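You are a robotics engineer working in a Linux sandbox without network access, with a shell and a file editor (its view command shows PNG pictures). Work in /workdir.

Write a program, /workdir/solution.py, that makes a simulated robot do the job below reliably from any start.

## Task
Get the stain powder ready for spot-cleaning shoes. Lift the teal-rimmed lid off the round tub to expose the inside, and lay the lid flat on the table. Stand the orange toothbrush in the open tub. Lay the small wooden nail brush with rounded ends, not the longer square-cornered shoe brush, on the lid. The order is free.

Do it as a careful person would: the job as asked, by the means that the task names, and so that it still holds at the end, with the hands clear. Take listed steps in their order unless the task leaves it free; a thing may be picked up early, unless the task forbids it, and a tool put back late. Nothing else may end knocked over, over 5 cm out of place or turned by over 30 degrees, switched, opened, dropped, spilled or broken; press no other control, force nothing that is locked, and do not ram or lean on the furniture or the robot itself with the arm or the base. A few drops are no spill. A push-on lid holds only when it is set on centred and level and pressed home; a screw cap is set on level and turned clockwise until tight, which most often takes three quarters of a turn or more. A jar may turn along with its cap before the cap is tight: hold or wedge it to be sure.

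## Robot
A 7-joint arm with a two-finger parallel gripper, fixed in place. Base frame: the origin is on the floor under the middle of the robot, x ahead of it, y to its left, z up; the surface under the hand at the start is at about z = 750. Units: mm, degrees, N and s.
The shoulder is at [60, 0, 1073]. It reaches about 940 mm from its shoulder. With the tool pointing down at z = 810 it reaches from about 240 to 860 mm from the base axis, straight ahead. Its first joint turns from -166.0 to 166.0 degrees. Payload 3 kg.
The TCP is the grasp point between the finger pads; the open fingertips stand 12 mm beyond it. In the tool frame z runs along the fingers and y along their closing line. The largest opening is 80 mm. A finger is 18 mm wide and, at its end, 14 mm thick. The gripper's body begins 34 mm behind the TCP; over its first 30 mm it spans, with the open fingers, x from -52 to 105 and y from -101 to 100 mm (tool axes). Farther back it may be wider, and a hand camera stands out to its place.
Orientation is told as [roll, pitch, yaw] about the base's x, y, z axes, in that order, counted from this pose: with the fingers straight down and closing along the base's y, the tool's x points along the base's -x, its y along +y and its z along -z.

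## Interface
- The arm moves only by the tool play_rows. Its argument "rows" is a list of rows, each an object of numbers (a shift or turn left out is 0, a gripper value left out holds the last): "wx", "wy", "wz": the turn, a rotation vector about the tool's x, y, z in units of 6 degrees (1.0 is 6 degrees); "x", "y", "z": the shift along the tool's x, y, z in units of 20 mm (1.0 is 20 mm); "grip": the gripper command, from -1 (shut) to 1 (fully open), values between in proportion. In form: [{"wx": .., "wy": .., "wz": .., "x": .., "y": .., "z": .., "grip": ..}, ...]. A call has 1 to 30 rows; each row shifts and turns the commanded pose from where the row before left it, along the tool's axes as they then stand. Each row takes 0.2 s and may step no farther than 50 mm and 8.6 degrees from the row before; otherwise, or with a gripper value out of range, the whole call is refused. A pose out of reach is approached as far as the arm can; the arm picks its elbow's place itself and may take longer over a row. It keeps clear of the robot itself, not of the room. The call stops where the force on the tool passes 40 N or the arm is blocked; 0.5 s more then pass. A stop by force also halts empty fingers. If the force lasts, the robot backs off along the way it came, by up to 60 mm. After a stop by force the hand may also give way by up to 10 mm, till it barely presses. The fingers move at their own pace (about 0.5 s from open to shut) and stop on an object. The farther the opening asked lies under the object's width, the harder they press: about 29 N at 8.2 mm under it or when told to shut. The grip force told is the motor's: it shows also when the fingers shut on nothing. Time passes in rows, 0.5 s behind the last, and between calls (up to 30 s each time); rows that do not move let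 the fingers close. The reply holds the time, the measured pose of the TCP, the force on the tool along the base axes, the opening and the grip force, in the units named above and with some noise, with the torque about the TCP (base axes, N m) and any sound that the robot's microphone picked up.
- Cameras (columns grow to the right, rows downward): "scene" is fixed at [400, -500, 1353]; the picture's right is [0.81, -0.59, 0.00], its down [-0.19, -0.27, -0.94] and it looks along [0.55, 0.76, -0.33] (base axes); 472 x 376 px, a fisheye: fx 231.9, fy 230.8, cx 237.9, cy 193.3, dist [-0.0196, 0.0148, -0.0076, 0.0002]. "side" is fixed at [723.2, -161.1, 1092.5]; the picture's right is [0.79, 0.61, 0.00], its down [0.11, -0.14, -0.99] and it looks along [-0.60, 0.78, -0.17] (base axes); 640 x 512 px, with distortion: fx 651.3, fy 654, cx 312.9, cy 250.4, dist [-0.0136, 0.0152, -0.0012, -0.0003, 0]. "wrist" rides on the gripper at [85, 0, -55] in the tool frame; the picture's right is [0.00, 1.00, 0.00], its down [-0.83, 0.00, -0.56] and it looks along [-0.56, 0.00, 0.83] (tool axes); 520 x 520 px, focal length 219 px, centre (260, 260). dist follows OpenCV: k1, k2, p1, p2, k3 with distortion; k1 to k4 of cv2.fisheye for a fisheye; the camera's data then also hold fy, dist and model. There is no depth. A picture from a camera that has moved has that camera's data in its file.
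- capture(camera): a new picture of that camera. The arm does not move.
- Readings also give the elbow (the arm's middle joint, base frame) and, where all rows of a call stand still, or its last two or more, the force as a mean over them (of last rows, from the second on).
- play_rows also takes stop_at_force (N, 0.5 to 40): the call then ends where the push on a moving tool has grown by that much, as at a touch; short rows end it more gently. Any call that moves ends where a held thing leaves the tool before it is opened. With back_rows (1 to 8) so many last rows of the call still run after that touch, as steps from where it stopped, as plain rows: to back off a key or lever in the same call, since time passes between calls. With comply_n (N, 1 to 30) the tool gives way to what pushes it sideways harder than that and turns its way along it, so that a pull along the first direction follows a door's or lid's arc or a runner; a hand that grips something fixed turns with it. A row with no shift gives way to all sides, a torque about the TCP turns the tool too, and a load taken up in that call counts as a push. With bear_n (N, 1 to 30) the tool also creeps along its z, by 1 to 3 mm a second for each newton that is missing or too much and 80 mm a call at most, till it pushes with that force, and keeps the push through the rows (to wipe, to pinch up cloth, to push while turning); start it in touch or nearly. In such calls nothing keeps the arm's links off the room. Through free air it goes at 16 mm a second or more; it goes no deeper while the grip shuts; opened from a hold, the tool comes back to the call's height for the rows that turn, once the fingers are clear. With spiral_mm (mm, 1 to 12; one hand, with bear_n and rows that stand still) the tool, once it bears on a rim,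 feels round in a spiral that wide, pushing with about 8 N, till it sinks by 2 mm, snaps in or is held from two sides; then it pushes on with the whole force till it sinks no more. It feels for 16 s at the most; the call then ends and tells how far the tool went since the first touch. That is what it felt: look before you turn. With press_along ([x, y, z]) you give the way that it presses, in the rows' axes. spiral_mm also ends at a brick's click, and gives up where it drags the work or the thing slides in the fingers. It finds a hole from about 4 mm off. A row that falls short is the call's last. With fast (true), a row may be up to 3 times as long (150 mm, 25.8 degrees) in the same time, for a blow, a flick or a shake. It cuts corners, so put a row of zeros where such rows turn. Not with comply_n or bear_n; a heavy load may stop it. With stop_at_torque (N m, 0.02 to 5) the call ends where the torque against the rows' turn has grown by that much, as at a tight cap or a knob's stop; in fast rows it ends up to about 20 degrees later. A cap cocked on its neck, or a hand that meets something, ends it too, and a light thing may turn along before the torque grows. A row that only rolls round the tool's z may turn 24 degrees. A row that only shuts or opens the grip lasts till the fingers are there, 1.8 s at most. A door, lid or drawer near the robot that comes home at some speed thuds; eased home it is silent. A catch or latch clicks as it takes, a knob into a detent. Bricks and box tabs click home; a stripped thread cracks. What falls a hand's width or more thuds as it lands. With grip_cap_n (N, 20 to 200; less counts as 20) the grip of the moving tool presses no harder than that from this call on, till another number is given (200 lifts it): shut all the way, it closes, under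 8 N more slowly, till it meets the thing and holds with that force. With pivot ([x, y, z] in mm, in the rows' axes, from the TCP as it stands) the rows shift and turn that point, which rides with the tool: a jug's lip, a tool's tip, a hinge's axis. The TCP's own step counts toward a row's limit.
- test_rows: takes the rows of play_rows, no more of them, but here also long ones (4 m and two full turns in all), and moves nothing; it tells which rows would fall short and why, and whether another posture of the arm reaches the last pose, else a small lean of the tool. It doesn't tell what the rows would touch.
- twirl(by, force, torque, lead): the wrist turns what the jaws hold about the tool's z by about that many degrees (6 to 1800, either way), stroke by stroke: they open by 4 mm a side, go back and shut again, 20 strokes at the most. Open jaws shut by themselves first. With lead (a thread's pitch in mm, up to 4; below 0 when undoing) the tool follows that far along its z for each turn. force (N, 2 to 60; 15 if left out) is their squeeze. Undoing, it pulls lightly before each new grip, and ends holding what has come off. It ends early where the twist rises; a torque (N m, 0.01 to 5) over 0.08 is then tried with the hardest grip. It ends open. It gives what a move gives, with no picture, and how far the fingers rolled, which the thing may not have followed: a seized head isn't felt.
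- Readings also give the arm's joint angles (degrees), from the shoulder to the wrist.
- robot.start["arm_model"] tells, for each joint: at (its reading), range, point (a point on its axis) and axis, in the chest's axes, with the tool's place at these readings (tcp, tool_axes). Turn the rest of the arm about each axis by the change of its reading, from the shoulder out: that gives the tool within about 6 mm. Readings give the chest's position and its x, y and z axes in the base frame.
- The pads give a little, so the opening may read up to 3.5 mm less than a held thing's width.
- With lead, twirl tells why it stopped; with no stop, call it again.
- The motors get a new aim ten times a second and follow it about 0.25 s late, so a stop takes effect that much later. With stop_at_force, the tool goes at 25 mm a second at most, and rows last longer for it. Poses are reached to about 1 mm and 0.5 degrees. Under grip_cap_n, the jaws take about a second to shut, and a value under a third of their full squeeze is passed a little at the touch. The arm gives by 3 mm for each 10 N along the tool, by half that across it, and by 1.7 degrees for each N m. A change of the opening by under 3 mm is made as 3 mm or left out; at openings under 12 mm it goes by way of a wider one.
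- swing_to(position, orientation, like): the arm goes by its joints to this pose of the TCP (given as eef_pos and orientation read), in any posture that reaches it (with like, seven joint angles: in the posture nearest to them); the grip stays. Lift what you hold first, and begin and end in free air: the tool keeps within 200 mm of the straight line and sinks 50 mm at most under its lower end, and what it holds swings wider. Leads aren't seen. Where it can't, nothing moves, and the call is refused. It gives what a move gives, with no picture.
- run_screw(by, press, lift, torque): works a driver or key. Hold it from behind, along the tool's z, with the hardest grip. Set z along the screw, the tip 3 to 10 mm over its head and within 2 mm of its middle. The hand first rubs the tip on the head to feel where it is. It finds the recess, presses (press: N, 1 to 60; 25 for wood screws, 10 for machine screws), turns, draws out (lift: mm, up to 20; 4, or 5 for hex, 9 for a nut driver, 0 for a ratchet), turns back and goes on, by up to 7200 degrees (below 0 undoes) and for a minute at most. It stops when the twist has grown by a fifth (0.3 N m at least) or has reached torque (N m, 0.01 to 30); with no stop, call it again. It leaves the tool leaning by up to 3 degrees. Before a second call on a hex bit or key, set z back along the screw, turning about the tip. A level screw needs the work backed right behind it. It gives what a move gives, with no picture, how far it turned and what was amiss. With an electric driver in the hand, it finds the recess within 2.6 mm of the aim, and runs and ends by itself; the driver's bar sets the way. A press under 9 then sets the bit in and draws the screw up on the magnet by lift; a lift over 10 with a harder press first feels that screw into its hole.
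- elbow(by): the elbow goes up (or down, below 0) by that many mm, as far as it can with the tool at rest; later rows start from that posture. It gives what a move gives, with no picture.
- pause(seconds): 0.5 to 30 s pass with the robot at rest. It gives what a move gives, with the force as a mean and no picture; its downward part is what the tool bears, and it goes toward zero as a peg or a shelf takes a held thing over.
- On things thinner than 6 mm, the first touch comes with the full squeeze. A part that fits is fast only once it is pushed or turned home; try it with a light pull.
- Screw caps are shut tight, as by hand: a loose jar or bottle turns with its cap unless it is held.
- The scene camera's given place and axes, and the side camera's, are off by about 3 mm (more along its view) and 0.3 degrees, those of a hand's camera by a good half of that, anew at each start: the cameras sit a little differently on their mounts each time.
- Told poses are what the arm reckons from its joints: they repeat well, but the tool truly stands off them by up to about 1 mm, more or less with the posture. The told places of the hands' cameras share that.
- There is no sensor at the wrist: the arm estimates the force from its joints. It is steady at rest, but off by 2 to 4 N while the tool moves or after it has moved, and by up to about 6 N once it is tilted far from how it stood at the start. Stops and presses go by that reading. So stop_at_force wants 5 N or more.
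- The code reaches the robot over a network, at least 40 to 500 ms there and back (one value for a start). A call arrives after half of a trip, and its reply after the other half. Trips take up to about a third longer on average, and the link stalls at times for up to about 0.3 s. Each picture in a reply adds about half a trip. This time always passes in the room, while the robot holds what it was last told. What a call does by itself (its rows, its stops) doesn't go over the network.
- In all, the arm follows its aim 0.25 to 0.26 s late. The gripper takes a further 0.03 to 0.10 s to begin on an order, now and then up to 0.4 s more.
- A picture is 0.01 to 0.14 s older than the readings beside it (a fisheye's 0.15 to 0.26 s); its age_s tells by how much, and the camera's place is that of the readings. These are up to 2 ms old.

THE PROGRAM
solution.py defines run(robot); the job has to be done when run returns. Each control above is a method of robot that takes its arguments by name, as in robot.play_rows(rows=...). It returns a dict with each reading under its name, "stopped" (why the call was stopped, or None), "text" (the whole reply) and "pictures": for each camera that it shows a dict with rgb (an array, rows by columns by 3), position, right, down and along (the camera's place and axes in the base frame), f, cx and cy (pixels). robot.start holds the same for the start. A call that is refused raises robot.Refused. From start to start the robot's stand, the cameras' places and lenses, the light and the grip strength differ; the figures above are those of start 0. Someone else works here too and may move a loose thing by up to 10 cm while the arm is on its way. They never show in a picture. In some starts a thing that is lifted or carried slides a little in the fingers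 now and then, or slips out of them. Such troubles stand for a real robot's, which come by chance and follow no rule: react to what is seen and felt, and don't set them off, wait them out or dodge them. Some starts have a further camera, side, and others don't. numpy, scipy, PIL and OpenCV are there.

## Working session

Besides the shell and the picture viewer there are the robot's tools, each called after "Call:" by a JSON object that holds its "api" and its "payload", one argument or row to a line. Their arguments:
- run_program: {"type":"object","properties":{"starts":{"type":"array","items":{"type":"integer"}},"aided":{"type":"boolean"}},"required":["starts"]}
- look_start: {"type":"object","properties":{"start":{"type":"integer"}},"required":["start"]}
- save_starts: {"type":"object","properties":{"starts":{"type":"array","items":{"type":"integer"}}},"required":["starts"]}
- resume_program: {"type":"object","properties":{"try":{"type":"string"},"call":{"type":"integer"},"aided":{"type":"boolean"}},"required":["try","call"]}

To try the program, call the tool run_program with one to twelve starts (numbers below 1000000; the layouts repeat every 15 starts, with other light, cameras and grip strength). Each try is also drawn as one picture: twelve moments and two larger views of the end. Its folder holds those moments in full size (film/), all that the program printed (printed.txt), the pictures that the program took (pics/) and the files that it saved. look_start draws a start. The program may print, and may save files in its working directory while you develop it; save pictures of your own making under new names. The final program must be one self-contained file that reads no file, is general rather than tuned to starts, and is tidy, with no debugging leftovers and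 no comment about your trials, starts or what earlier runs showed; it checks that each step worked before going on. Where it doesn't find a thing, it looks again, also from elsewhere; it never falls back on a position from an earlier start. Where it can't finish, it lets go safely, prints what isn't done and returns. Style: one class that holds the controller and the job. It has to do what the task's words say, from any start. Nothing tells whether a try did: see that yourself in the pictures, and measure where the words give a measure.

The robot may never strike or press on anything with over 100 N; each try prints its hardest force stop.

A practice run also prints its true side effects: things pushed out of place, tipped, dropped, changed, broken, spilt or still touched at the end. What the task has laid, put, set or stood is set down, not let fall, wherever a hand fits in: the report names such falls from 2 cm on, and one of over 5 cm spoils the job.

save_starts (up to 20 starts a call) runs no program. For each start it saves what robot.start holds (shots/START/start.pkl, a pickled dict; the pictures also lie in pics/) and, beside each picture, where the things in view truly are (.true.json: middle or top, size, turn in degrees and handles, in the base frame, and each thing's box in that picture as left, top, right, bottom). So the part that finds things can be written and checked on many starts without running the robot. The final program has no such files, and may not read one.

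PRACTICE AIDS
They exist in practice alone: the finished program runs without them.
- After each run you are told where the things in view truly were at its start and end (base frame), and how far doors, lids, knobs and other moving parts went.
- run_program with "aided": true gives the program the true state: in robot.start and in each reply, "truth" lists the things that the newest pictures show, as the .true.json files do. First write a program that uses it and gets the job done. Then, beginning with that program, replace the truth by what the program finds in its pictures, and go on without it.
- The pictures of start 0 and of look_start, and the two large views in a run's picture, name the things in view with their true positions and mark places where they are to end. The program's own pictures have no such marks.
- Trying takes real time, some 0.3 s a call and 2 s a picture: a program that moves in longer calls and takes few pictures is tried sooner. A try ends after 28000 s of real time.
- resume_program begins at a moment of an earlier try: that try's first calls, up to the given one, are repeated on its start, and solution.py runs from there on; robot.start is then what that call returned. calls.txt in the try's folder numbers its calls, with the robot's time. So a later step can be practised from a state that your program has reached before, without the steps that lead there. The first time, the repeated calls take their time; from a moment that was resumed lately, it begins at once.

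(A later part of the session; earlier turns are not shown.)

```bash
cd /workdir && cat dev/sol.py | sed -n 1,440p
```

```text
"""Opens the stain powder tub, lays the nail brush on the lid and stands the toothbrush in the tub.

Lengths are in mm and angles in degrees. A pose is [x, y, z, roll, pitch, yaw] of the TCP, and a
heading is a level direction, counted from the base's x. All seeing is done by the wrist camera.
"""
from collections import namedtuple
from itertools import product
from types import SimpleNamespace

import cv2
import numpy as np
from scipy import ndimage
from scipy.spatial.transform import Rotation

TABLE = 750.0
RIM = TABLE + 125
TUB_RADIUS, LID_RADIUS, LID_HEIGHT = 52.0, 56.0, 9.0
LID_ON_TUB, LID_ON_TABLE = RIM + 4, TABLE + LID_HEIGHT
TRAVEL_HEIGHT = TABLE + 260
HOVER, LIFT = 68, 40
MAP_CELL = 5.0
TRIES = 12

# Camera places from which the table is searched, and the arm's posture for working over it.
LOOKOUTS = [(160, 470), (230, 530), (140, 380), (300, 440), (30, 450), (420, 470)]
READY_POSE, READY_JOINTS = [330, 450, 1110, 0, 34, 0], [55, 0, 5, 105, 30, 90, 55]
AROUND_MAST = [[-350, 330, 1200, 0, 0, 20], [-340, 20, 1200, 0, 0, 45], [-50, 10, 1200, 0, 0, 45]]

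# Points and boxes in the tool frame.
CAMERA = (85, 0, -55)
FINGERTIP = (0, 0, 12)
UPPER_FINGER_EDGE = (0, 14, 12)
LOWER_OPEN_FINGERTIP = (0, -54, 12)
HELD_LID_FAR_EDGE = (0, -5, 107)
HAND_BOXES = [((-27, -102, -105), (27, 102, -35)), ((-52, -17, -90), (106, 17, -35)),
              ((-45, -45, -260), (45, 45, -105))]


# Geometry

def axes(angles):
    """The tool's axes, as columns, at this roll, pitch and yaw."""
    return Rotation.from_euler('xyz', angles, degrees=True).as_matrix() @ np.diag([-1.0, 1.0, -1.0])


def pose(point, angles, tool_point=(0, 0, 0)):
    """The pose that brings a point of the tool frame to a point of the room."""
    return np.r_[point - axes(angles) @ tool_point, angles]


def shifted(place, xy=(0, 0), z=0):
    return place + np.r_[xy, z, 0, 0, 0]


def sideways(heading, dip):
    """Angles with the fingers one above the other, pointing along the heading and dipping."""
    return [90 - dip, 0, heading - 90]


def unit(heading):
    return np.stack([np.cos(np.radians(heading)), np.sin(np.radians(heading))], -1)


def bearing(xy):
    return float(np.degrees(np.arctan2(xy[1], xy[0])))


def wrist_yaw(yaw, xy):
    """The same yaw, counted around the middle of the wrist's range over that spot."""
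    middle = bearing(xy) + 45
    return (yaw - middle + 180) % 360 - 180 + middle


def distance(a, b):
    return np.linalg.norm(np.subtract(a, b), axis=-1)


def grid(centre, half, cell):
    steps = np.arange(-half, half + cell / 2, cell)
    return np.stack(np.meshgrid(steps, steps, indexing='ij'), -1) + centre


def at_height(xy, z):
    return np.concatenate([xy, np.full(np.shape(xy)[:-1] + (1,), z)], -1)


def clearance(points, place, opening):
    """How far the hand stays from the points; below zero where it meets one."""
    local = (points[distance(points, place[:3]) < 300] - place[:3]) @ axes(place[3:])
    fingers = ((-9, -opening / 2 - 15, -35), (9, opening / 2 + 15, 12))
    return min(np.maximum(low - local, local - high).max(1).min(initial=100) for low, high in (*HAND_BOXES, fingers))


# Pictures

def project(view, points):
    local = (points - view.position) @ view.axes.T
    return local[..., :2] / np.maximum(local[..., 2:], 1.0) * view.f + view.centre


def rays(view, pixels):
    return at_height((pixels - view.centre) / view.f, 1.0) @ view.axes


def onto_plane(view, pixels, z):
    ray = rays(view, pixels)
    return view.position[:2] + ray[..., :2] * (z - view.position[2]) / np.minimum(ray[..., 2:], -0.05)


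def sample(view, layer, xy, z):
    """What a layer of the picture shows at these spots of the level z."""
    pixels = project(view, at_height(xy, z))
    return ndimage.map_coordinates(layer.astype(np.float32), [pixels[..., 1], pixels[..., 0]], order=1)


def read_picture(picture, gain, place, opening):
    """Sorts a wrist picture into colours; `seen` is the part that the hand doesn't hide."""
    view = SimpleNamespace(position=np.array(picture['position']), f=picture['f'], rgb=picture['rgb'],
                           axes=np.array([picture['right'], picture['down'], picture['along']]),
                           centre=np.array([picture['cx'], picture['cy']]))
    rgb = cv2.GaussianBlur((picture['rgb'] * gain / 255).astype(np.float32), (0, 0), 0.7)
    hue, saturation, view.value = cv2.split(cv2.cvtColor(rgb, cv2.COLOR_RGB2HSV))
    hand = np.zeros(hue.shape, np.uint8)
    hand[420:] = 1
    sections = ((12, 9, 0, 13), (-10, 9, 0, 14), (-38, 16, -4, 38))
    for side in (-1, 1):
        finger = [(x, side * (opening / 2 + y), z) for z, half, *ys in sections for x in (-half, half) for y in ys]
        outline = project(view, place[:3] + finger @ axes(place[3:]).T)
        cv2.fillConvexPoly(hand, cv2.convexHull(outline.astype(np.int32)), 1)
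    view.seen = cv2.dilate(hand, np.ones((17, 17), np.uint8)) == 0
    view.tealness = (rgb[..., 1] + rgb[..., 2]) / 2 - rgb[..., 0]
    view.teal = (hue > 155) & (hue < 210) & (saturation > 0.25) & (view.value > 0.1) & view.seen
    view.orange = (hue > 8) & (hue < 28) & (saturation > 0.5) & (view.value > 0.2)
    view.wood = (hue > 27) & (hue < 60) & (saturation > 0.31) & (view.value > 0.15)
    view.pale = (saturation < 0.2) & (view.value > 1.3 * np.median(view.value[view.seen]))
    view.grey = (saturation < 0.2) & view.seen
    return view


def patches(view, mask, z):
    """The patches of a mask that are wholly in view, as rectangles on the level z."""
    mask = cv2.morphologyEx(mask.astype(np.uint8), cv2.MORPH_OPEN, np.ones((3, 3), np.uint8))
    inner = ndimage.binary_erosion(view.seen)
    for contour in cv2.findContours(mask, cv2.RETR_EXTERNAL, cv2.CHAIN_APPROX_NONE)[0]:
        pixels = contour[:, 0]
        outline = onto_plane(view, pixels, z).astype(np.float32)
        area, moments = cv2.contourArea(outline), cv2.moments(cv2.convexHull(outline))
        if area < 100 or not inner[pixels[:, 1], pixels[:, 0]].all():
            continue
        heading = np.degrees(np.arctan2(2 * moments['mu11'], moments['mu20'] - moments['mu02'])) / 2
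        frame = unit([heading, heading + 90])
        low, high = (outline @ frame.T).min(0), (outline @ frame.T).max(0)
        yield SimpleNamespace(at=(low + high) / 2 @ frame, heading=heading, length=high[0] - low[0],
                              width=high[1] - low[1], area=area)


def with_bristles(view):
    """The wood together with the speckled patches that adjoin it."""
    def blurred(layer):
        return cv2.GaussianBlur(layer, (0, 0), 2)

    light = np.log(view.value + 0.02)
    speckled = (blurred(abs(light - blurred(light))) > 0.04) & (blurred(light) > np.median(light[view.seen]) + 0.1)
    return ndimage.binary_propagation(view.wood, mask=ndimage.binary_opening(view.wood | speckled, iterations=3))


def find_nail_brush(view):
    """The wooden back that is about 95 by 36 mm; the shoe brush is far longer.

    From near by, the bristles of an upturned brush break up the wood, so there they count as its part.
    """
    masks = [with_bristles(view), view.wood] if view.position[2] < RIM + 60 else [view.wood]
    fitting = [back for mask in masks for back in patches(view, mask, TABLE + 28)
               if 80 < back.length < 118 and 14 < back.width < 56 and back.area > 1200]
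    return min(fitting, key=lambda back: abs(back.length - 95) + abs(back.area - 3200) / 60, default=None)


def find_toothbrush(view):
    """A lying orange grip between a white butt and a long white neck; it heads to the bristles."""
    def white_share(grip, start, end):
        line = grip.at + np.linspace(start, end, 20)[:, None] * unit(grip.heading)
        across = unit(grip.heading + 90)
        middle = sample(view, view.value * view.grey, line[:, None] + np.arange(-5, 6)[:, None] * across, z)
        beside = np.minimum(*(sample(view, view.value, line + side * across, z) for side in (-16, 16)))
        return np.mean(middle.max(1) > 1.4 * beside + 0.02)

    z = TABLE + 6
    for grip in patches(view, view.orange, z):
        if not (50 < grip.length < 95 and 5 < grip.width < 26):
            continue
        ahead, behind = white_share(grip, 70, 115), white_share(grip, -70, -115)
        if min(white_share(grip, 42, 54), white_share(grip, -42, -54)) > 0.4 and abs(ahead - behind) > 0.3:
            heading = grip.heading + (0 if ahead > behind else 180)
            return SimpleNamespace(at=grip.at + 34 * unit(heading), heading=heading)
    return None


def fit_circle(view, layer, centre, radius, z):
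    """The centre of the circle, near the given one, at which the layer falls off outward."""
    spokes = unit(np.arange(0, 360, 4.0))
    for reach in (8, 5):
        radii = np.arange(radius - reach, radius + reach, 0.25)
        xy = centre + radii[:, None] * spokes[:, None]
        slope = ndimage.gaussian_filter1d(sample(view, layer, xy, z), 3, order=1, axis=1, mode='nearest')
        unhidden = sample(view, view.seen & ~view.wood & ~view.orange, xy, z).min(1) > 0.99
        points = (centre + radii[slope.argmin(1), None] * spokes)[unhidden]
        keep = np.ones(len(points), bool)
        for limit in (5, 3, 2, 2):
            if keep.sum() < 48:
                return None
            fit = np.linalg.lstsq(at_height(2 * points[keep], 1.0), (points[keep] ** 2).sum(1), rcond=None)[0]
            centre, size = fit[:2], np.sqrt(fit[2] + fit[:2] @ fit[:2])
            keep = abs(distance(points, centre) - size) < limit
    return centre if abs(size - radius) < 4 else None


def find_disc(view, layer, colour, radius, z):
    """A round thing on the level z that has this colour just inside its edge."""
    def swept(values, kernel):
        return cv2.filter2D(values, -1, kernel.astype(np.float32), borderType=cv2.BORDER_CONSTANT)

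    xy, offsets = grid(view.position[:2], 400, 2), grid([0, 0], radius + 4, 2)
    slope = np.stack(np.gradient(sample(view, layer, xy, z)), -1)
    slope *= (sample(view, view.seen, xy, z) / (distance(slope, 0) + 0.01))[..., None]
    edge, band = abs(distance(offsets, 0) - radius) < 2, abs(distance(offsets, 0) - radius + 7.5) < 4.5
    roundness = -sum(swept(slope[..., i], edge * offsets[..., i]) for i in (0, 1)) / edge.sum() / radius
    roundness *= swept(sample(view, colour, xy, z), band) / band.sum() > 0.55
    best = np.unravel_index(roundness.argmax(), roundness.shape)
    centre = fit_circle(view, layer, xy[best], radius, z) if roundness[best] > 0.38 else None
    return None if centre is None else SimpleNamespace(at=centre)


def find_lid(view, z):
    return find_disc(view, view.tealness, view.teal, LID_RADIUS - 1, z)


def lid_lies_at(view, at):
    """Whether the part of the lid's edge that a held brush leaves in sight is at this spot."""
    inner, outer = (at + (LID_RADIUS + out) * unit(np.arange(0, 360, 4.0)) for out in (-9, 9))
    free = view.seen & ~ndimage.binary_dilation(view.wood, iterations=4)
    shown = sample(view, free, inner, LID_ON_TABLE) > 0.99
    edge = sample(view, view.teal, inner, LID_ON_TABLE) > sample(view, view.teal, outer, LID_ON_TABLE)
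    return shown.sum() >= 10 and edge[shown].mean() > 0.5


def find_open_tub(view):
    return find_disc(view, view.value, view.pale & view.seen, TUB_RADIUS, RIM)


def toothbrush_stands(views, tub):
    """Whether the orange grip, as two views place it, is above the tub's bottom and within its rim."""
    across, sums = np.zeros((3, 3)), np.zeros(3)
    for view in views:
        pixels = np.argwhere(view.orange & view.seen)[:, ::-1]
        pixels = pixels[distance(onto_plane(view, pixels, RIM), tub.at) < TUB_RADIUS + 30]
        if len(pixels) < 25:
            return False
        ray = rays(view, np.median(pixels, 0))
        normal = np.eye(3) - np.outer(ray, ray) / (ray @ ray)
        across, sums = across + normal, sums + normal @ view.position
    grip = np.linalg.solve(across, sums)
    return distance(grip[:2], tub.at) < TUB_RADIUS and TABLE + 70 < grip[2] < RIM + 60


def stereo_points(left, right):
    """Points of the room, from two views taken side by side."""
    base = right.position - left.position
    across = base / np.linalg.norm(base)
    down = np.cross(left.axes[2], across)
    down /= np.linalg.norm(down)
    common = SimpleNamespace(axes=np.array([across, down, np.cross(across, down)]), f=left.f, centre=left.centre)
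    sight = rays(common, np.stack(np.indices(left.seen.shape)[::-1], -1))
    maps = [project(view, view.position + 100 * sight).astype(np.float32) for view in (left, right)]
    pair = [cv2.remap(view.rgb, pixels, None, cv2.INTER_CUBIC) for view, pixels in zip((left, right), maps)]
    matcher = cv2.StereoSGBM_create(8, 80, 5, P1=600, P2=2400, disp12MaxDiff=1, uniquenessRatio=10,
                                    speckleWindowSize=100, speckleRange=1, mode=cv2.STEREO_SGBM_MODE_HH)
    disparity = matcher.compute(*pair) / 16
    rows, columns = np.nonzero((disparity >= 8) & left.seen)
    disparity = disparity[rows, columns]
    points = left.position + sight[rows, columns] * (left.f * np.linalg.norm(base) / disparity)[:, None]
    points = points[right.seen[rows, np.maximum(columns - disparity, 0).astype(int)]]
    level = points[abs(points[:, 2] - TABLE) < 25, 2]
    return points + [0, 0, TABLE - np.median(level) if len(level) else 0]


def map_heights(points, spots):
    """The highest point over each spot of a grid, without lone specks; zero where nothing was seen."""
    cells = np.round((points[:, :2] - spots[0, 0]) / MAP_CELL).astype(int)
    inside = ((cells >= 0) & (cells < len(spots))).all(1)
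    heights = np.zeros(spots.shape[:2])
    np.maximum.at(heights, tuple(cells[inside].T), points[inside, 2])
    return ndimage.median_filter(ndimage.grey_closing(heights, 2), 3)


def outside(thing, spots, length, width):
    """How far the spots lie outside a thing's outline, taken as a bar with round ends."""
    along = unit(getattr(thing, 'heading', 0))
    reach = (length - width) / 2
    nearest = np.clip((spots - thing.at) @ along, -reach, reach)[..., None] * along
    return distance(spots - thing.at, nearest) - width / 2


def near_end(view, mask, thing, z):
    """How far a coloured part reaches from the thing's supposed middle toward the camera, or None."""
    toward = unit(thing.heading) * np.sign((view.position[:2] - thing.at) @ unit(thing.heading))
    reaches = np.arange(-20.0, 110.0)
    strip = thing.at + reaches[:, None, None] * toward + np.arange(-4, 5)[:, None] * unit(thing.heading + 90)
    coloured = reaches[sample(view, mask, strip, z).mean(1) > 0.5]
    return coloured[-1] if len(coloured) > 8 else None


# What is known of the things: length, width and height as they lie, and how the brushes are held.
SIZES = {'tub': (112, 112, 130), 'lid': (112, 112, 10), 'nail brush': (95, 36, 34), 'toothbrush': (190, 15, 17)}
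GRIPS = {'nail brush': SimpleNamespace(find=find_nail_brush, z=TABLE + 23, widths=(24, 42),
                                       end_mask=with_bristles, end_z=TABLE + 19, leeway=20),
         'toothbrush': SimpleNamespace(find=find_toothbrush, z=TABLE + 14, widths=(3, 20),
                                       end_mask=lambda view: view.pale, end_z=TABLE + 10, leeway=13)}

# The hand is turned against the brush's heading and leans about its closing line; the brush's middle
# lies `shift` beyond the TCP as the camera sees it.
Hold = namedtuple('Hold', 'turn shift lean opening')
NAIL_BRUSH_HOLDS = [Hold(*hold) for hold in product((0, 180), (0, 12, -12, 25, -25), (0, 20, -15), (60, 48))]
BUTT_HOLDS = [Hold(0, 67, 0, opening) for opening in (40, 28)]
MIDDLE_HOLDS = [Hold(*hold) for hold in product((0, 180), (0, 30, 45), (0, 20), (40, 28))]


class Job:
    """The controller and the three steps. A step that goes wrong raises RuntimeError and is begun anew."""

    def __init__(self, robot):
        self.robot = robot
        white = np.median(robot.start['pictures']['wrist']['rgb'][470:515, 120:400], (0, 1))
        self.gain = white.mean() / white
        self.lid_is_loose = False
        self.held = None
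        self.lookout = 0
        self.things, self.done = {}, set()
        self.spots = self.heights = None
        self.note(robot.start)
        self.aim = self.place

    # The arm

    def note(self, reply):
        roll, pitch, yaw = reply['orientation']
        self.place = np.r_[reply['eef_pos'], roll, pitch, wrist_yaw(yaw, reply['eef_pos'])]
        self.opening = reply['gripper_width']
        if any('heard' in line and 'pop' in line for line in reply['text'].splitlines()):
            self.lid_is_loose = True
        return reply['stopped']

    def move(self, goal, step=40, touch=None, loaded=False):
        """Goes straight to a pose, in rows of at most `step`."""
        way = goal - self.aim
        count = int(max(np.ceil(np.linalg.norm(way[:3]) / step), np.ceil(abs(way[3:]).sum() / 8)))
        return abs(way).max() > 0.3 and self.follow(np.linspace(self.aim, goal, count + 1), touch, loaded)

    def follow(self, path, touch=None, loaded=False):
        """Goes along poses that begin at the aim, and tells whether a push of `touch` newtons ended the way.

        A loaded tool stands off its aim, so there the readings don't correct it.
        """
        rows = []
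        for before, after in zip(path, path[1:]):
            into_tool = axes(before[3:]).T
            turn = Rotation.from_matrix(into_tool @ axes(after[3:])).as_rotvec(degrees=True)
            values = np.r_[into_tool @ (after - before)[:3] / 20, turn / 6]
            rows.append(dict(zip(('x', 'y', 'z', 'wx', 'wy', 'wz'), values.tolist())))
        guard = {'stop_at_force': touch} if touch else {}
        for first in range(0, len(rows), 30):
            stopped = self.note(self.robot.play_rows(rows=rows[first:first + 30], **guard))
            aim = path[min(first + 30, len(rows))]
            off = distance(aim[:3], self.place[:3])
            askew = np.degrees(Rotation.from_matrix(axes(aim[3:]).T @ axes(self.place[3:])).magnitude())
            self.aim = self.place if stopped or (not loaded and (off > 2 or askew > 1)) else aim
            if stopped and touch and 'force' in stopped:
                return True
            if stopped or off > 10 or askew > 5:
                self.aim = self.place
                raise RuntimeError(stopped or 'the arm fell short of its aim')
        return False

    def feel_way(self, goal, step=5):
        """Moves slowly where nothing ought to be met."""
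        if self.move(goal, step, touch=8):
            raise RuntimeError('something is in the way')

    def travel(self, goal, height=TRAVEL_HEIGHT):
        """Goes up, over and down to a pose in free air."""
        if self.aim[2] < height - 5:
            self.move(shifted(self.aim, z=height - self.aim[2]), 25)
        if goal[2] < height - 5:
            self.move(shifted(goal, z=height - goal[2]), 30)
        self.move(goal, 25)

    def grip(self, opening):
        self.note(self.robot.play_rows(rows=[{'grip': opening / 40 - 1}]))

    def check_hold(self):
        if abs(self.opening - self.held.width) > 4:
            raise RuntimeError(f'the {self.held.name} has slipped')

    def release(self, opening):
        self.grip(opening)
        self.held = None

    def swing_to_work(self):
        """Takes the working posture; if the robot's own mast bars the swing, goes round that first."""
        for detour in ([], AROUND_MAST):
            try:
                for waypoint in detour:
                    self.move(np.array(waypoint, float))
                self.note(self.robot.swing_to(position=READY_POSE[:3], orientation=READY_POSE[3:], like=READY_JOINTS))
                self.aim = self.place
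                return
            except (RuntimeError, self.robot.Refused):
                continue

    def recover(self):
        """Puts back what the hand still holds, and withdraws."""
        if self.held and self.opening > 2:
            origin = self.held.origin
            has_left = distance(origin[:2], self.aim[:2]) > 10
            self.travel(shifted(origin, z=LIFT), max(self.aim[2], origin[2] + 160) if has_left else 0)
            self.move(origin, 3, touch=6)
            self.release(self.held.opening)
        self.held = None
        back = -30 * axes(self.aim[3:])[:, 2]
        self.move(shifted(self.aim, back[:2], back[2] + 5), 8)

    # Looking

    def look(self):
        return read_picture(self.robot.capture(camera='wrist')['pictures']['wrist'], self.gain, self.place, self.opening)

    def survey(self):
        """Finds the things from above, maps what stands around them and notes which steps are done."""
        views = []
        if self.held:
            self.recover()
```

```bash
cd /workdir && cat dev/sol.py | sed -n 441,900p
```

```text
        self.grip(80)
        for side, pitch in ((-45, 8), (5, 8), (40, 8), (0, 30)):
            spot = np.add(LOOKOUTS[self.lookout % len(LOOKOUTS)], (0, side))
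            self.travel(pose(at_height(spot, TABLE + 470), [0, pitch, 0], CAMERA))
            if not views:
                self.note(self.robot.elbow(by=200))
            views.append(self.look())
        self.spots = grid(views[1].position[:2] + (120, 0), 450, MAP_CELL)
        # False matches seldom agree between two baselines.
        narrow, wide = (map_heights(stereo_points(views[0], view), self.spots) for view in views[1:3])
        self.heights = np.minimum(wide, ndimage.grey_dilation(narrow, 3) + 8)

        def sightings(find, *arguments):
            return filter(None, (find(view, *arguments) for view in views[2::-1] + views[3:]))

        closed_tub = next(sightings(find_lid, LID_ON_TUB), None)
        tub = closed_tub or next(sightings(find_open_tub), None)
        lid = closed_tub or next(sightings(find_lid, LID_ON_TABLE), None)
        nail_brush = next(filter(self.lies_low, sightings(find_nail_brush)), None)
        stands = tub and not closed_tub and toothbrush_stands(views[:3], tub)
        toothbrush = None if stands else next(filter(self.lies_low, sightings(find_toothbrush)), None)
        things = {'tub': tub, 'lid': lid, 'nail brush': nail_brush, 'toothbrush': toothbrush}
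        checks = {'lid': lid and tub and not closed_tub, 'toothbrush': stands,
                  'nail brush': lid and nail_brush and distance(nail_brush.at, lid.at) < 30}
        self.things = {name: thing for name, thing in things.items() if thing}
        self.done = {name for name, holds in checks.items() if holds}

    def lies_low(self, thing):
        """Whether the map bears out that a thing lies on the table, and isn't something higher up before it."""
        around = self.heights[distance(self.spots, thing.at) < 35]
        return len(around) > 0 and np.mean(abs(around - TABLE - 20) < 35) > 0.5

    def surveyed(self, name):
        if name not in self.things:
            self.lookout += 1
            raise RuntimeError(f'the {name} is not in sight')
        return self.things[name]

    def read_map(self, layer, xy):
        return ndimage.map_coordinates(layer, (xy - self.spots[0, 0]).T / MAP_CELL, order=0)

    def heights_without(self, left_out):
        """The height map with the known things drawn in by their sizes, and one of them left out."""
        heights = self.heights.copy()
        gaps = {name: outside(thing, self.spots, *SIZES[name][:2]) for name, thing in self.things.items()}
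        for name, gap in gaps.items():
            heights[(gap < 20) & (heights > TABLE - 15) & (heights < TABLE + SIZES[name][2] + 25)] = TABLE
        for name, gap in gaps.items():
            top = SIZES[name][2] + (70 if name == 'tub' and 'toothbrush' in self.done else 0)
            if name != left_out:
                heights[gap < 0] = np.maximum(heights[gap < 0], TABLE + max(top, 21))
        return heights

    def obstacles(self, left_out):
        heights = self.heights_without(left_out)
        walls = [at_height(self.spots[heights > z], z) for z in np.arange(TABLE + 40, TABLE + 330, 20)]
        return np.concatenate([np.dstack([self.spots, heights])[heights > TABLE + 20], *walls])

    def room(self, left_out):
        """For each spot of the map, how far bare table reaches all round it."""
        heights = self.heights_without(left_out)
        bare = ndimage.binary_closing(abs(heights - TABLE) < 20, iterations=2) & (heights < TABLE + 20)
        return ndimage.distance_transform_edt(bare) * MAP_CELL

    def watch_tub(self, find, yaw, height):
        """Looks down on the tub until it is seen twice in one place, and gives its middle."""
        at, rise = self.things['tub'].at, 215
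        for _ in range(5):
            self.travel(pose(at_height(at - 20 * unit(yaw), RIM + rise), [0, 0, yaw], CAMERA), height)
            tub = find(self.look())
            if tub and distance(tub.at, at) < 8:
                return tub.at
            at, rise = (tub.at, rise) if tub else (at, min(rise + 60, 335))
            height = 0
        raise RuntimeError('the tub is no longer where it was')

    # The lid

    def choose_side(self, tub):
        """The heading along which the level hand gets to the tub with the most room."""
        points = self.obstacles('tub')

        def merit(turn):
            heading = bearing(tub) + 70 + turn
            places = [pose(at_height(tub - out * unit(heading), RIM - 9), sideways(heading, 5), UPPER_FINGER_EDGE)
                      for out in (46, 66)]
            return min(12, *(clearance(points, place, 30) for place in places)) - abs(turn) / 5

        return bearing(tub) + 70 + max(np.arange(-20, 21, 5), key=merit)

    def choose_lid_spot(self, tub, heading):
        """Bare table near the tub, with room for the lid and for the hand that lays it."""
        points, room = self.obstacles('lid'), self.room('lid')[::3, ::3]
        spots = self.spots[::3, ::3]
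        fitting = (room > LID_RADIUS + 15) & (distance(spots, tub) > 150) & (distance(spots, tub) < 260)
        if not fitting.any():
            self.lookout += 1
            raise RuntimeError('no room for the lid is in sight')

        def merit(option):
            spot, space = option
            gaps = [clearance(points, place, 80) for place in self.letting_down(spot, heading)]
            gaps += [outside(self.things[name], spot, *SIZES[name][:2]) - 130 for name in GRIPS if name in self.things]
            return min(space - LID_RADIUS, *gaps, 45) - distance(spot, tub) / 10

        return max(zip(spots[fitting], room[fitting]), key=merit)[0]

    def pry_lid(self, beside):
        """Brings the shut fingers up under the lid's edge and spreads them until it pops."""
        self.move(beside(TUB_RADIUS, RIM - 9, 5, UPPER_FINGER_EDGE), 3, loaded=True)
        self.move(beside(TUB_RADIUS, RIM - 1, 0, UPPER_FINGER_EDGE), 1.5, loaded=True)
        for opening in (12, 16, 20, 24, 28):
            if not self.lid_is_loose:
                self.grip(opening)
        self.grip(0)
        self.move(beside(68, RIM - 1, 0, UPPER_FINGER_EDGE), 4, loaded=True)
        if not self.lid_is_loose:
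            raise RuntimeError('the lid has not come loose')

    def pinch_lid(self, place, opening):
        self.grip(opening)
        self.move(place, 3, loaded=True)
        self.grip(0)
        if 5 < self.opening < 14:
            self.held = SimpleNamespace(name='lid', origin=place, opening=opening, width=self.opening)
        else:
            self.release(opening)
        return self.held

    def push_lid_back(self, tub, heading):
        """Slides a lid that has hopped away from the hand back over the middle of the tub."""
        outer, inner = (pose(at_height(tub + out * unit(heading), RIM - 3), [0, 0, heading], FINGERTIP) for out in (88, 62))
        if clearance(self.obstacles('tub'), outer, 0) > 5:
            self.recover()
            self.grip(0)
            self.travel(shifted(outer, z=30))
            self.feel_way(outer)
            self.move(inner, 2, touch=8)
            self.move(outer, 10)

    def take_off_lid(self):
        """Pops the lid, pinches its edge from the side, takes a deeper hold and lays it on the table."""
        self.surveyed('lid')
        tub = self.surveyed('tub').at
        heading = self.choose_side(tub)
        ahead, spot = unit(heading), self.choose_lid_spot(tub, heading)
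        # The fingers push the tub on a little, so that it ends at a known distance from them.
        tub = self.watch_tub(lambda view: find_lid(view, LID_ON_TUB), 0, RIM + 160) + 5.5 * ahead

        def beside(out, z, dip=0, tool_point=FINGERTIP):
            return pose(at_height(tub - out * ahead, z), sideways(heading, dip), tool_point)

        self.grip(0)
        self.move(pose(at_height(tub - 115 * ahead, RIM + 150), [0, 0, heading - 90]))
        self.move(pose(at_height(tub - 115 * ahead, RIM + 100), sideways(heading, 5)))
        if not self.lid_is_loose:
            self.move(beside(72, RIM + 30, 5, UPPER_FINGER_EDGE), 20)
            self.feel_way(beside(72, RIM - 9, 5, UPPER_FINGER_EDGE))
            self.pry_lid(beside)
        self.move(beside(80, RIM + 6), 12)
        if not self.pinch_lid(beside(51, RIM + 6), 36):
            self.push_lid_back(tub, heading)
            raise RuntimeError("the fingers missed the lid's edge")
        for out, z in ((51, RIM + 14), (68, RIM + 14), (68, RIM + 6)):
            self.move(beside(out, z), 4, loaded=True)
        if not self.pinch_lid(beside(54, RIM + 6), 40):
            raise RuntimeError('the deeper hold on the lid failed')
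        self.move(beside(54, RIM + 28), 5)
        self.check_hold()
        self.lay_lid(spot, heading)

    @staticmethod
    def letting_down(spot, heading):
        """Poses of the open hand that bring the lid's near edge to the table and tip it off the finger."""
        return [pose(at_height(spot - out * unit(heading), TABLE + 3), sideways(heading, dip), LOWER_OPEN_FINGERTIP)
                for out, dip in ((60, 46), (72, 68), (100, 68))]

    def lay_lid(self, spot, heading):
        """Sets the lid's far edge on the table, then lets the near edge down on the lower finger."""
        def leaning(slope, z):
            place = pose(at_height(spot + 49 * unit(heading), z), sideways(heading, slope), HELD_LID_FAR_EDGE)
            return np.r_[place[:3], sideways(heading, min(slope, 46))]

        self.move(leaning(0, RIM + 23), 25)
        self.move(leaning(72, TABLE + 10), 15)
        self.check_hold()
        # Swinging round the far edge's place rights a lid that has sagged in the fingers.
        for slope in (63, 54, 46):
            self.move(leaning(slope, TABLE + 1), 4, touch=8)
        self.release(80)
        for place in self.letting_down(spot, heading):
            self.move(place, 4)

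    # The brushes

    def choose_hold(self, name, holds):
        """The best of these holds that leaves the hand room, or None."""
        thing, points, merits = self.surveyed(name), self.obstacles(name), {}
        for hold in holds:
            place = self.hold_pose(name, thing, hold)
            gap, twist = clearance(points, place, hold.opening), abs(place[5] - bearing(place) - 45)
            if gap > 6 and twist < 142:
                merits[hold] = (min(gap, 18) + hold.opening / 4
                                - abs(hold.shift) / 3 - abs(hold.lean) / 4 - abs(place[5]) / 90)
        return max(merits, key=merits.get, default=None)

    @staticmethod
    def hold_pose(name, thing, hold):
        yaw = wrist_yaw(thing.heading + hold.turn, thing.at)
        point = at_height(thing.at - hold.shift * unit(yaw), GRIPS[name].z + abs(hold.lean) / 8)
        return pose(point, [0, hold.lean, yaw])

    def loaded_clearance(self, points, place):
        """How far the hand and the brush in it stay from the points."""
        name = self.held.name
        brush = SimpleNamespace(at=place[:2] + self.held.hold.shift * unit(place[5]), heading=place[5])
        beside = outside(brush, points[:, :2], *SIZES[name][:2])
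        above = place[2] - (GRIPS[name].z - TABLE) - points[:, 2]
        return min(clearance(points, place, self.held.width), np.maximum(beside, above).min(initial=100))

    def hover_over(self, name, holds):
        """Brings the hand above a brush and corrects its place from there, until it is seen to lie still."""
        hold, steady = None, False
        for looks in range(6):
            hold = hold and self.choose_hold(name, [hold]) or self.choose_hold(name, holds)
            if not hold:
                self.lookout += 1
                raise RuntimeError(f'the hand has no room at the {name}')
            thing = self.things[name]
            above = shifted(self.hold_pose(name, thing, hold), z=HOVER)
            if abs(self.opening - hold.opening) > 3:
                self.grip(hold.opening)
            way = distance(above, self.aim)
            self.travel(above, TRAVEL_HEIGHT if way > 35 else 0)
            if steady and way < 10:
                return hold
            seen = GRIPS[name].find(self.look())
            if not seen or distance(seen.at, thing.at) > 30:
                break
            turned = (seen.heading - thing.heading + 90) % 180 - 90
            steady = looks > 0 and max(distance(seen.at, thing.at), abs(turned)) < 1 + 2 * looks
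            self.things[name] = SimpleNamespace(at=seen.at, heading=thing.heading + turned)
        raise RuntimeError(f'the {name} is no longer where it was')

    def pick_up(self, name, holds):
        """Takes a brush, and tells how far from its supposed middle its near end is seen in the grip."""
        hold, grip = self.hover_over(name, holds), GRIPS[name]
        place = self.hold_pose(name, self.things[name], hold)
        if self.move(place, 4, touch=8):
            if self.aim[2] > place[2] + 4:
                raise RuntimeError(f'something is in the way at the {name}')
            self.move(shifted(self.aim, z=1.5))
        self.grip(0)
        self.held = SimpleNamespace(name=name, hold=hold, origin=self.aim, opening=hold.opening, width=self.opening)
        if not grip.widths[0] < self.opening < grip.widths[1]:
            self.release(hold.opening)
            raise RuntimeError(f'the fingers missed the {name}')
        view = self.look()
        end = near_end(view, grip.end_mask(view), self.things[name], grip.end_z)
        if end is None or abs(end - SIZES[name][0] / 2) > grip.leeway:
            raise RuntimeError(f'the {name} is not held as planned')
        self.lift()
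        return end

    def lift(self):
        """Lifts a brush, first drawing it out from under whatever overhangs it."""
        points = self.obstacles(self.held.name)

        def merit(draw):
            gaps = (clearance(points, shifted(self.aim, draw, 4), self.held.width),
                    self.loaded_clearance(points, shifted(self.aim, draw, LIFT)))
            return min(*gaps, 10) - distance(draw, 0) / 8

        draw = max((reach * unit(heading) for reach in (0, 12, 24, 36) for heading in range(0, 360, 45)), key=merit)
        if draw.any():
            self.move(shifted(self.aim, z=4))
            self.move(shifted(self.aim, draw), 5)
            self.held.origin = shifted(self.held.origin, draw)
        self.move(shifted(self.held.origin, z=LIFT), 10)
        self.check_hold()

    def carry(self, goal):
        """Takes a lifted brush to above a pose, as low as it can go and on the flattest arc that is clear.

        The arc keeps away from the table's edge, so that a brush that slips stays on the table.
        """
        points, start = self.obstacles(self.held.name), self.aim
        goal = np.r_[goal[:2], start[2], goal[3:]]
        inland = ndimage.distance_transform_edt(ndimage.binary_fill_holes(self.heights > TABLE - 25)) * MAP_CELL
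        margin = np.clip(min(self.loaded_clearance(points, place) for place in (start, goal)) - 2, 3, 12)

        def is_clear(path):
            edge = self.read_map(inland, path[:, :2])
            return (edge.min() >= min(60, edge[0], edge[-1]) and abs(np.diff(path[:, 5])).max() < 7.5
                    and all(self.loaded_clearance(points, place) > margin for place in path[1:-1]))

        across = unit(bearing(goal - start) + 90)
        bows = [np.r_[out * across, 0, 0, 0, turn] for out in range(-180, 181, 12) for turn in (0, 30, -30, 55, 80)]
        bows.sort(key=lambda bow: distance(bow[:2], 0) + abs(bow[5]) / 4)
        shares = np.linspace(0, 1, 14 + int(distance(start, goal) / 12))[:, None]
        paths = (shifted(start, z=rise) + shares * (goal - start) + np.sin(np.pi * shares) * bow
                 for rise, bow in product((0, 50, 130), bows))
        path = next(filter(is_clear, paths), None)
        if path is None:
            self.travel(goal)
        else:
            self.move(path[0], 20)
            self.follow(np.r_[[self.aim], path[1:]])
            self.move(goal, 20)
        self.check_hold()

    def set_down(self, place):
        if self.move(place, 2.5, touch=6) and self.aim[2] > place[2] + 22:
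            raise RuntimeError(f'something is under the {self.held.name}')
        self.release(self.held.opening)
        self.move(shifted(self.aim, z=60), 15)

    def lay_nail_brush(self):
        name, lid = 'nail brush', self.surveyed('lid')
        self.surveyed('tub')
        self.pick_up(name, NAIL_BRUSH_HOLDS)
        points, hold = self.obstacles(name), self.held.hold._replace(turn=0)
        places = [shifted(self.hold_pose(name, SimpleNamespace(at=lid.at, heading=heading), hold), z=LID_HEIGHT)
                  for heading in bearing(lid.at) + np.arange(-75, 166, 15)]
        place = max(places, key=lambda option: min(clearance(points, option, 60), 55) - abs(option[5] - self.aim[5]) / 10)
        self.carry(place)
        if not lid_lies_at(self.look(), lid.at):
            raise RuntimeError('the lid is no longer where it was')
        self.set_down(shifted(place, z=-7))

    def shift_toothbrush(self):
        """Lays a toothbrush whose butt is hemmed in on a spot where the hand can get at it."""
        name = 'toothbrush'
        self.pick_up(name, MIDDLE_HOLDS)
        thing, points, room = self.things[name], self.obstacles(name), self.room(name)
        options = []
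        for spot, turn in product(grid(thing.at, 150, 30).reshape(-1, 2), (0, 25, -25, 90, -90)):
            laid = SimpleNamespace(at=spot, heading=thing.heading + turn)
            line = spot + np.linspace(-95, 95, 9)[:, None] * unit(laid.heading)
            places = [self.hold_pose(name, laid, hold) for hold in (self.held.hold, BUTT_HOLDS[0])]
            if (self.read_map(room, line).min() > 30
                    and all(abs(place[5] - bearing(place) - 45) < 135 for place in places)):
                gap = min(25, *(clearance(points, place, 40) for place in places))
                options.append((gap - distance(spot, thing.at) / 50 - abs(turn) / 20, places[0]))
        if not options:
            raise RuntimeError('no free spot for the toothbrush is in sight')
        place = max(options, key=lambda option: option[0])[1]
        self.carry(place)
        self.set_down(place)

    def stand_toothbrush(self):
        """Takes the toothbrush by its butt, tips it upright and lowers its head into the powder."""
        self.surveyed('tub')
        if not self.choose_hold('toothbrush', BUTT_HOLDS):
            self.shift_toothbrush()
            return
        end = self.pick_up('toothbrush', BUTT_HOLDS)
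        head = (end - 259, 0, 6.5)
        tub = self.watch_tub(find_open_tub, self.aim[5], RIM + 45)
        heading = bearing(tub) + 75

        def head_at(ahead, z):
            return pose(at_height(tub + ahead * unit(heading), z), [0, 78, heading - 180], head)

        self.move(head_at(0, RIM + 30), 25)
        self.check_hold()
        self.feel_way(head_at(0, RIM - 40), 8)
        self.move(head_at(17, TABLE + 35), 12)
        self.move(head_at(17, TABLE - 2), 3, touch=5)
        self.move(shifted(self.aim, z=1))
        self.grip(self.held.width + 6)
        self.release(60)
        self.move(shifted(self.aim, -45 * unit(heading), 45), 10)

    # The whole job

    def run(self):
        steps = {'lid': self.take_off_lid, 'nail brush': self.lay_nail_brush, 'toothbrush': self.stand_toothbrush}
        tries = dict.fromkeys(steps, TRIES)
        self.swing_to_work()
        for _ in range(len(steps) * TRIES + 3):
            try:
                self.survey()
                left = [name for name in steps if name not in self.done and tries[name]]
                if not left or not (tries['lid'] or 'lid' in self.done):
                    break
                # After the lid the brushes take turns, as one may lie in the other's way.
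                name = 'lid' if 'lid' in left else max(left, key=tries.get)
                tries[name] -= 1
                steps[name]()
            except (RuntimeError, self.robot.Refused) as trouble:
                print(f'Trouble: {trouble}')
                try:
                    self.recover()
                except (RuntimeError, self.robot.Refused) as further:
                    print(f'Trouble while withdrawing: {further}')
        goals = {'lid': 'the lid lies on the table', 'nail brush': 'the nail brush lies on the lid',
                 'toothbrush': 'the toothbrush stands in the tub'}
        for name, goal in goals.items():
            print(f'Done: {goal}.' if name in self.done else f'NOT done: it is not seen that {goal}.')


def run(robot):
    Job(robot).run()
```

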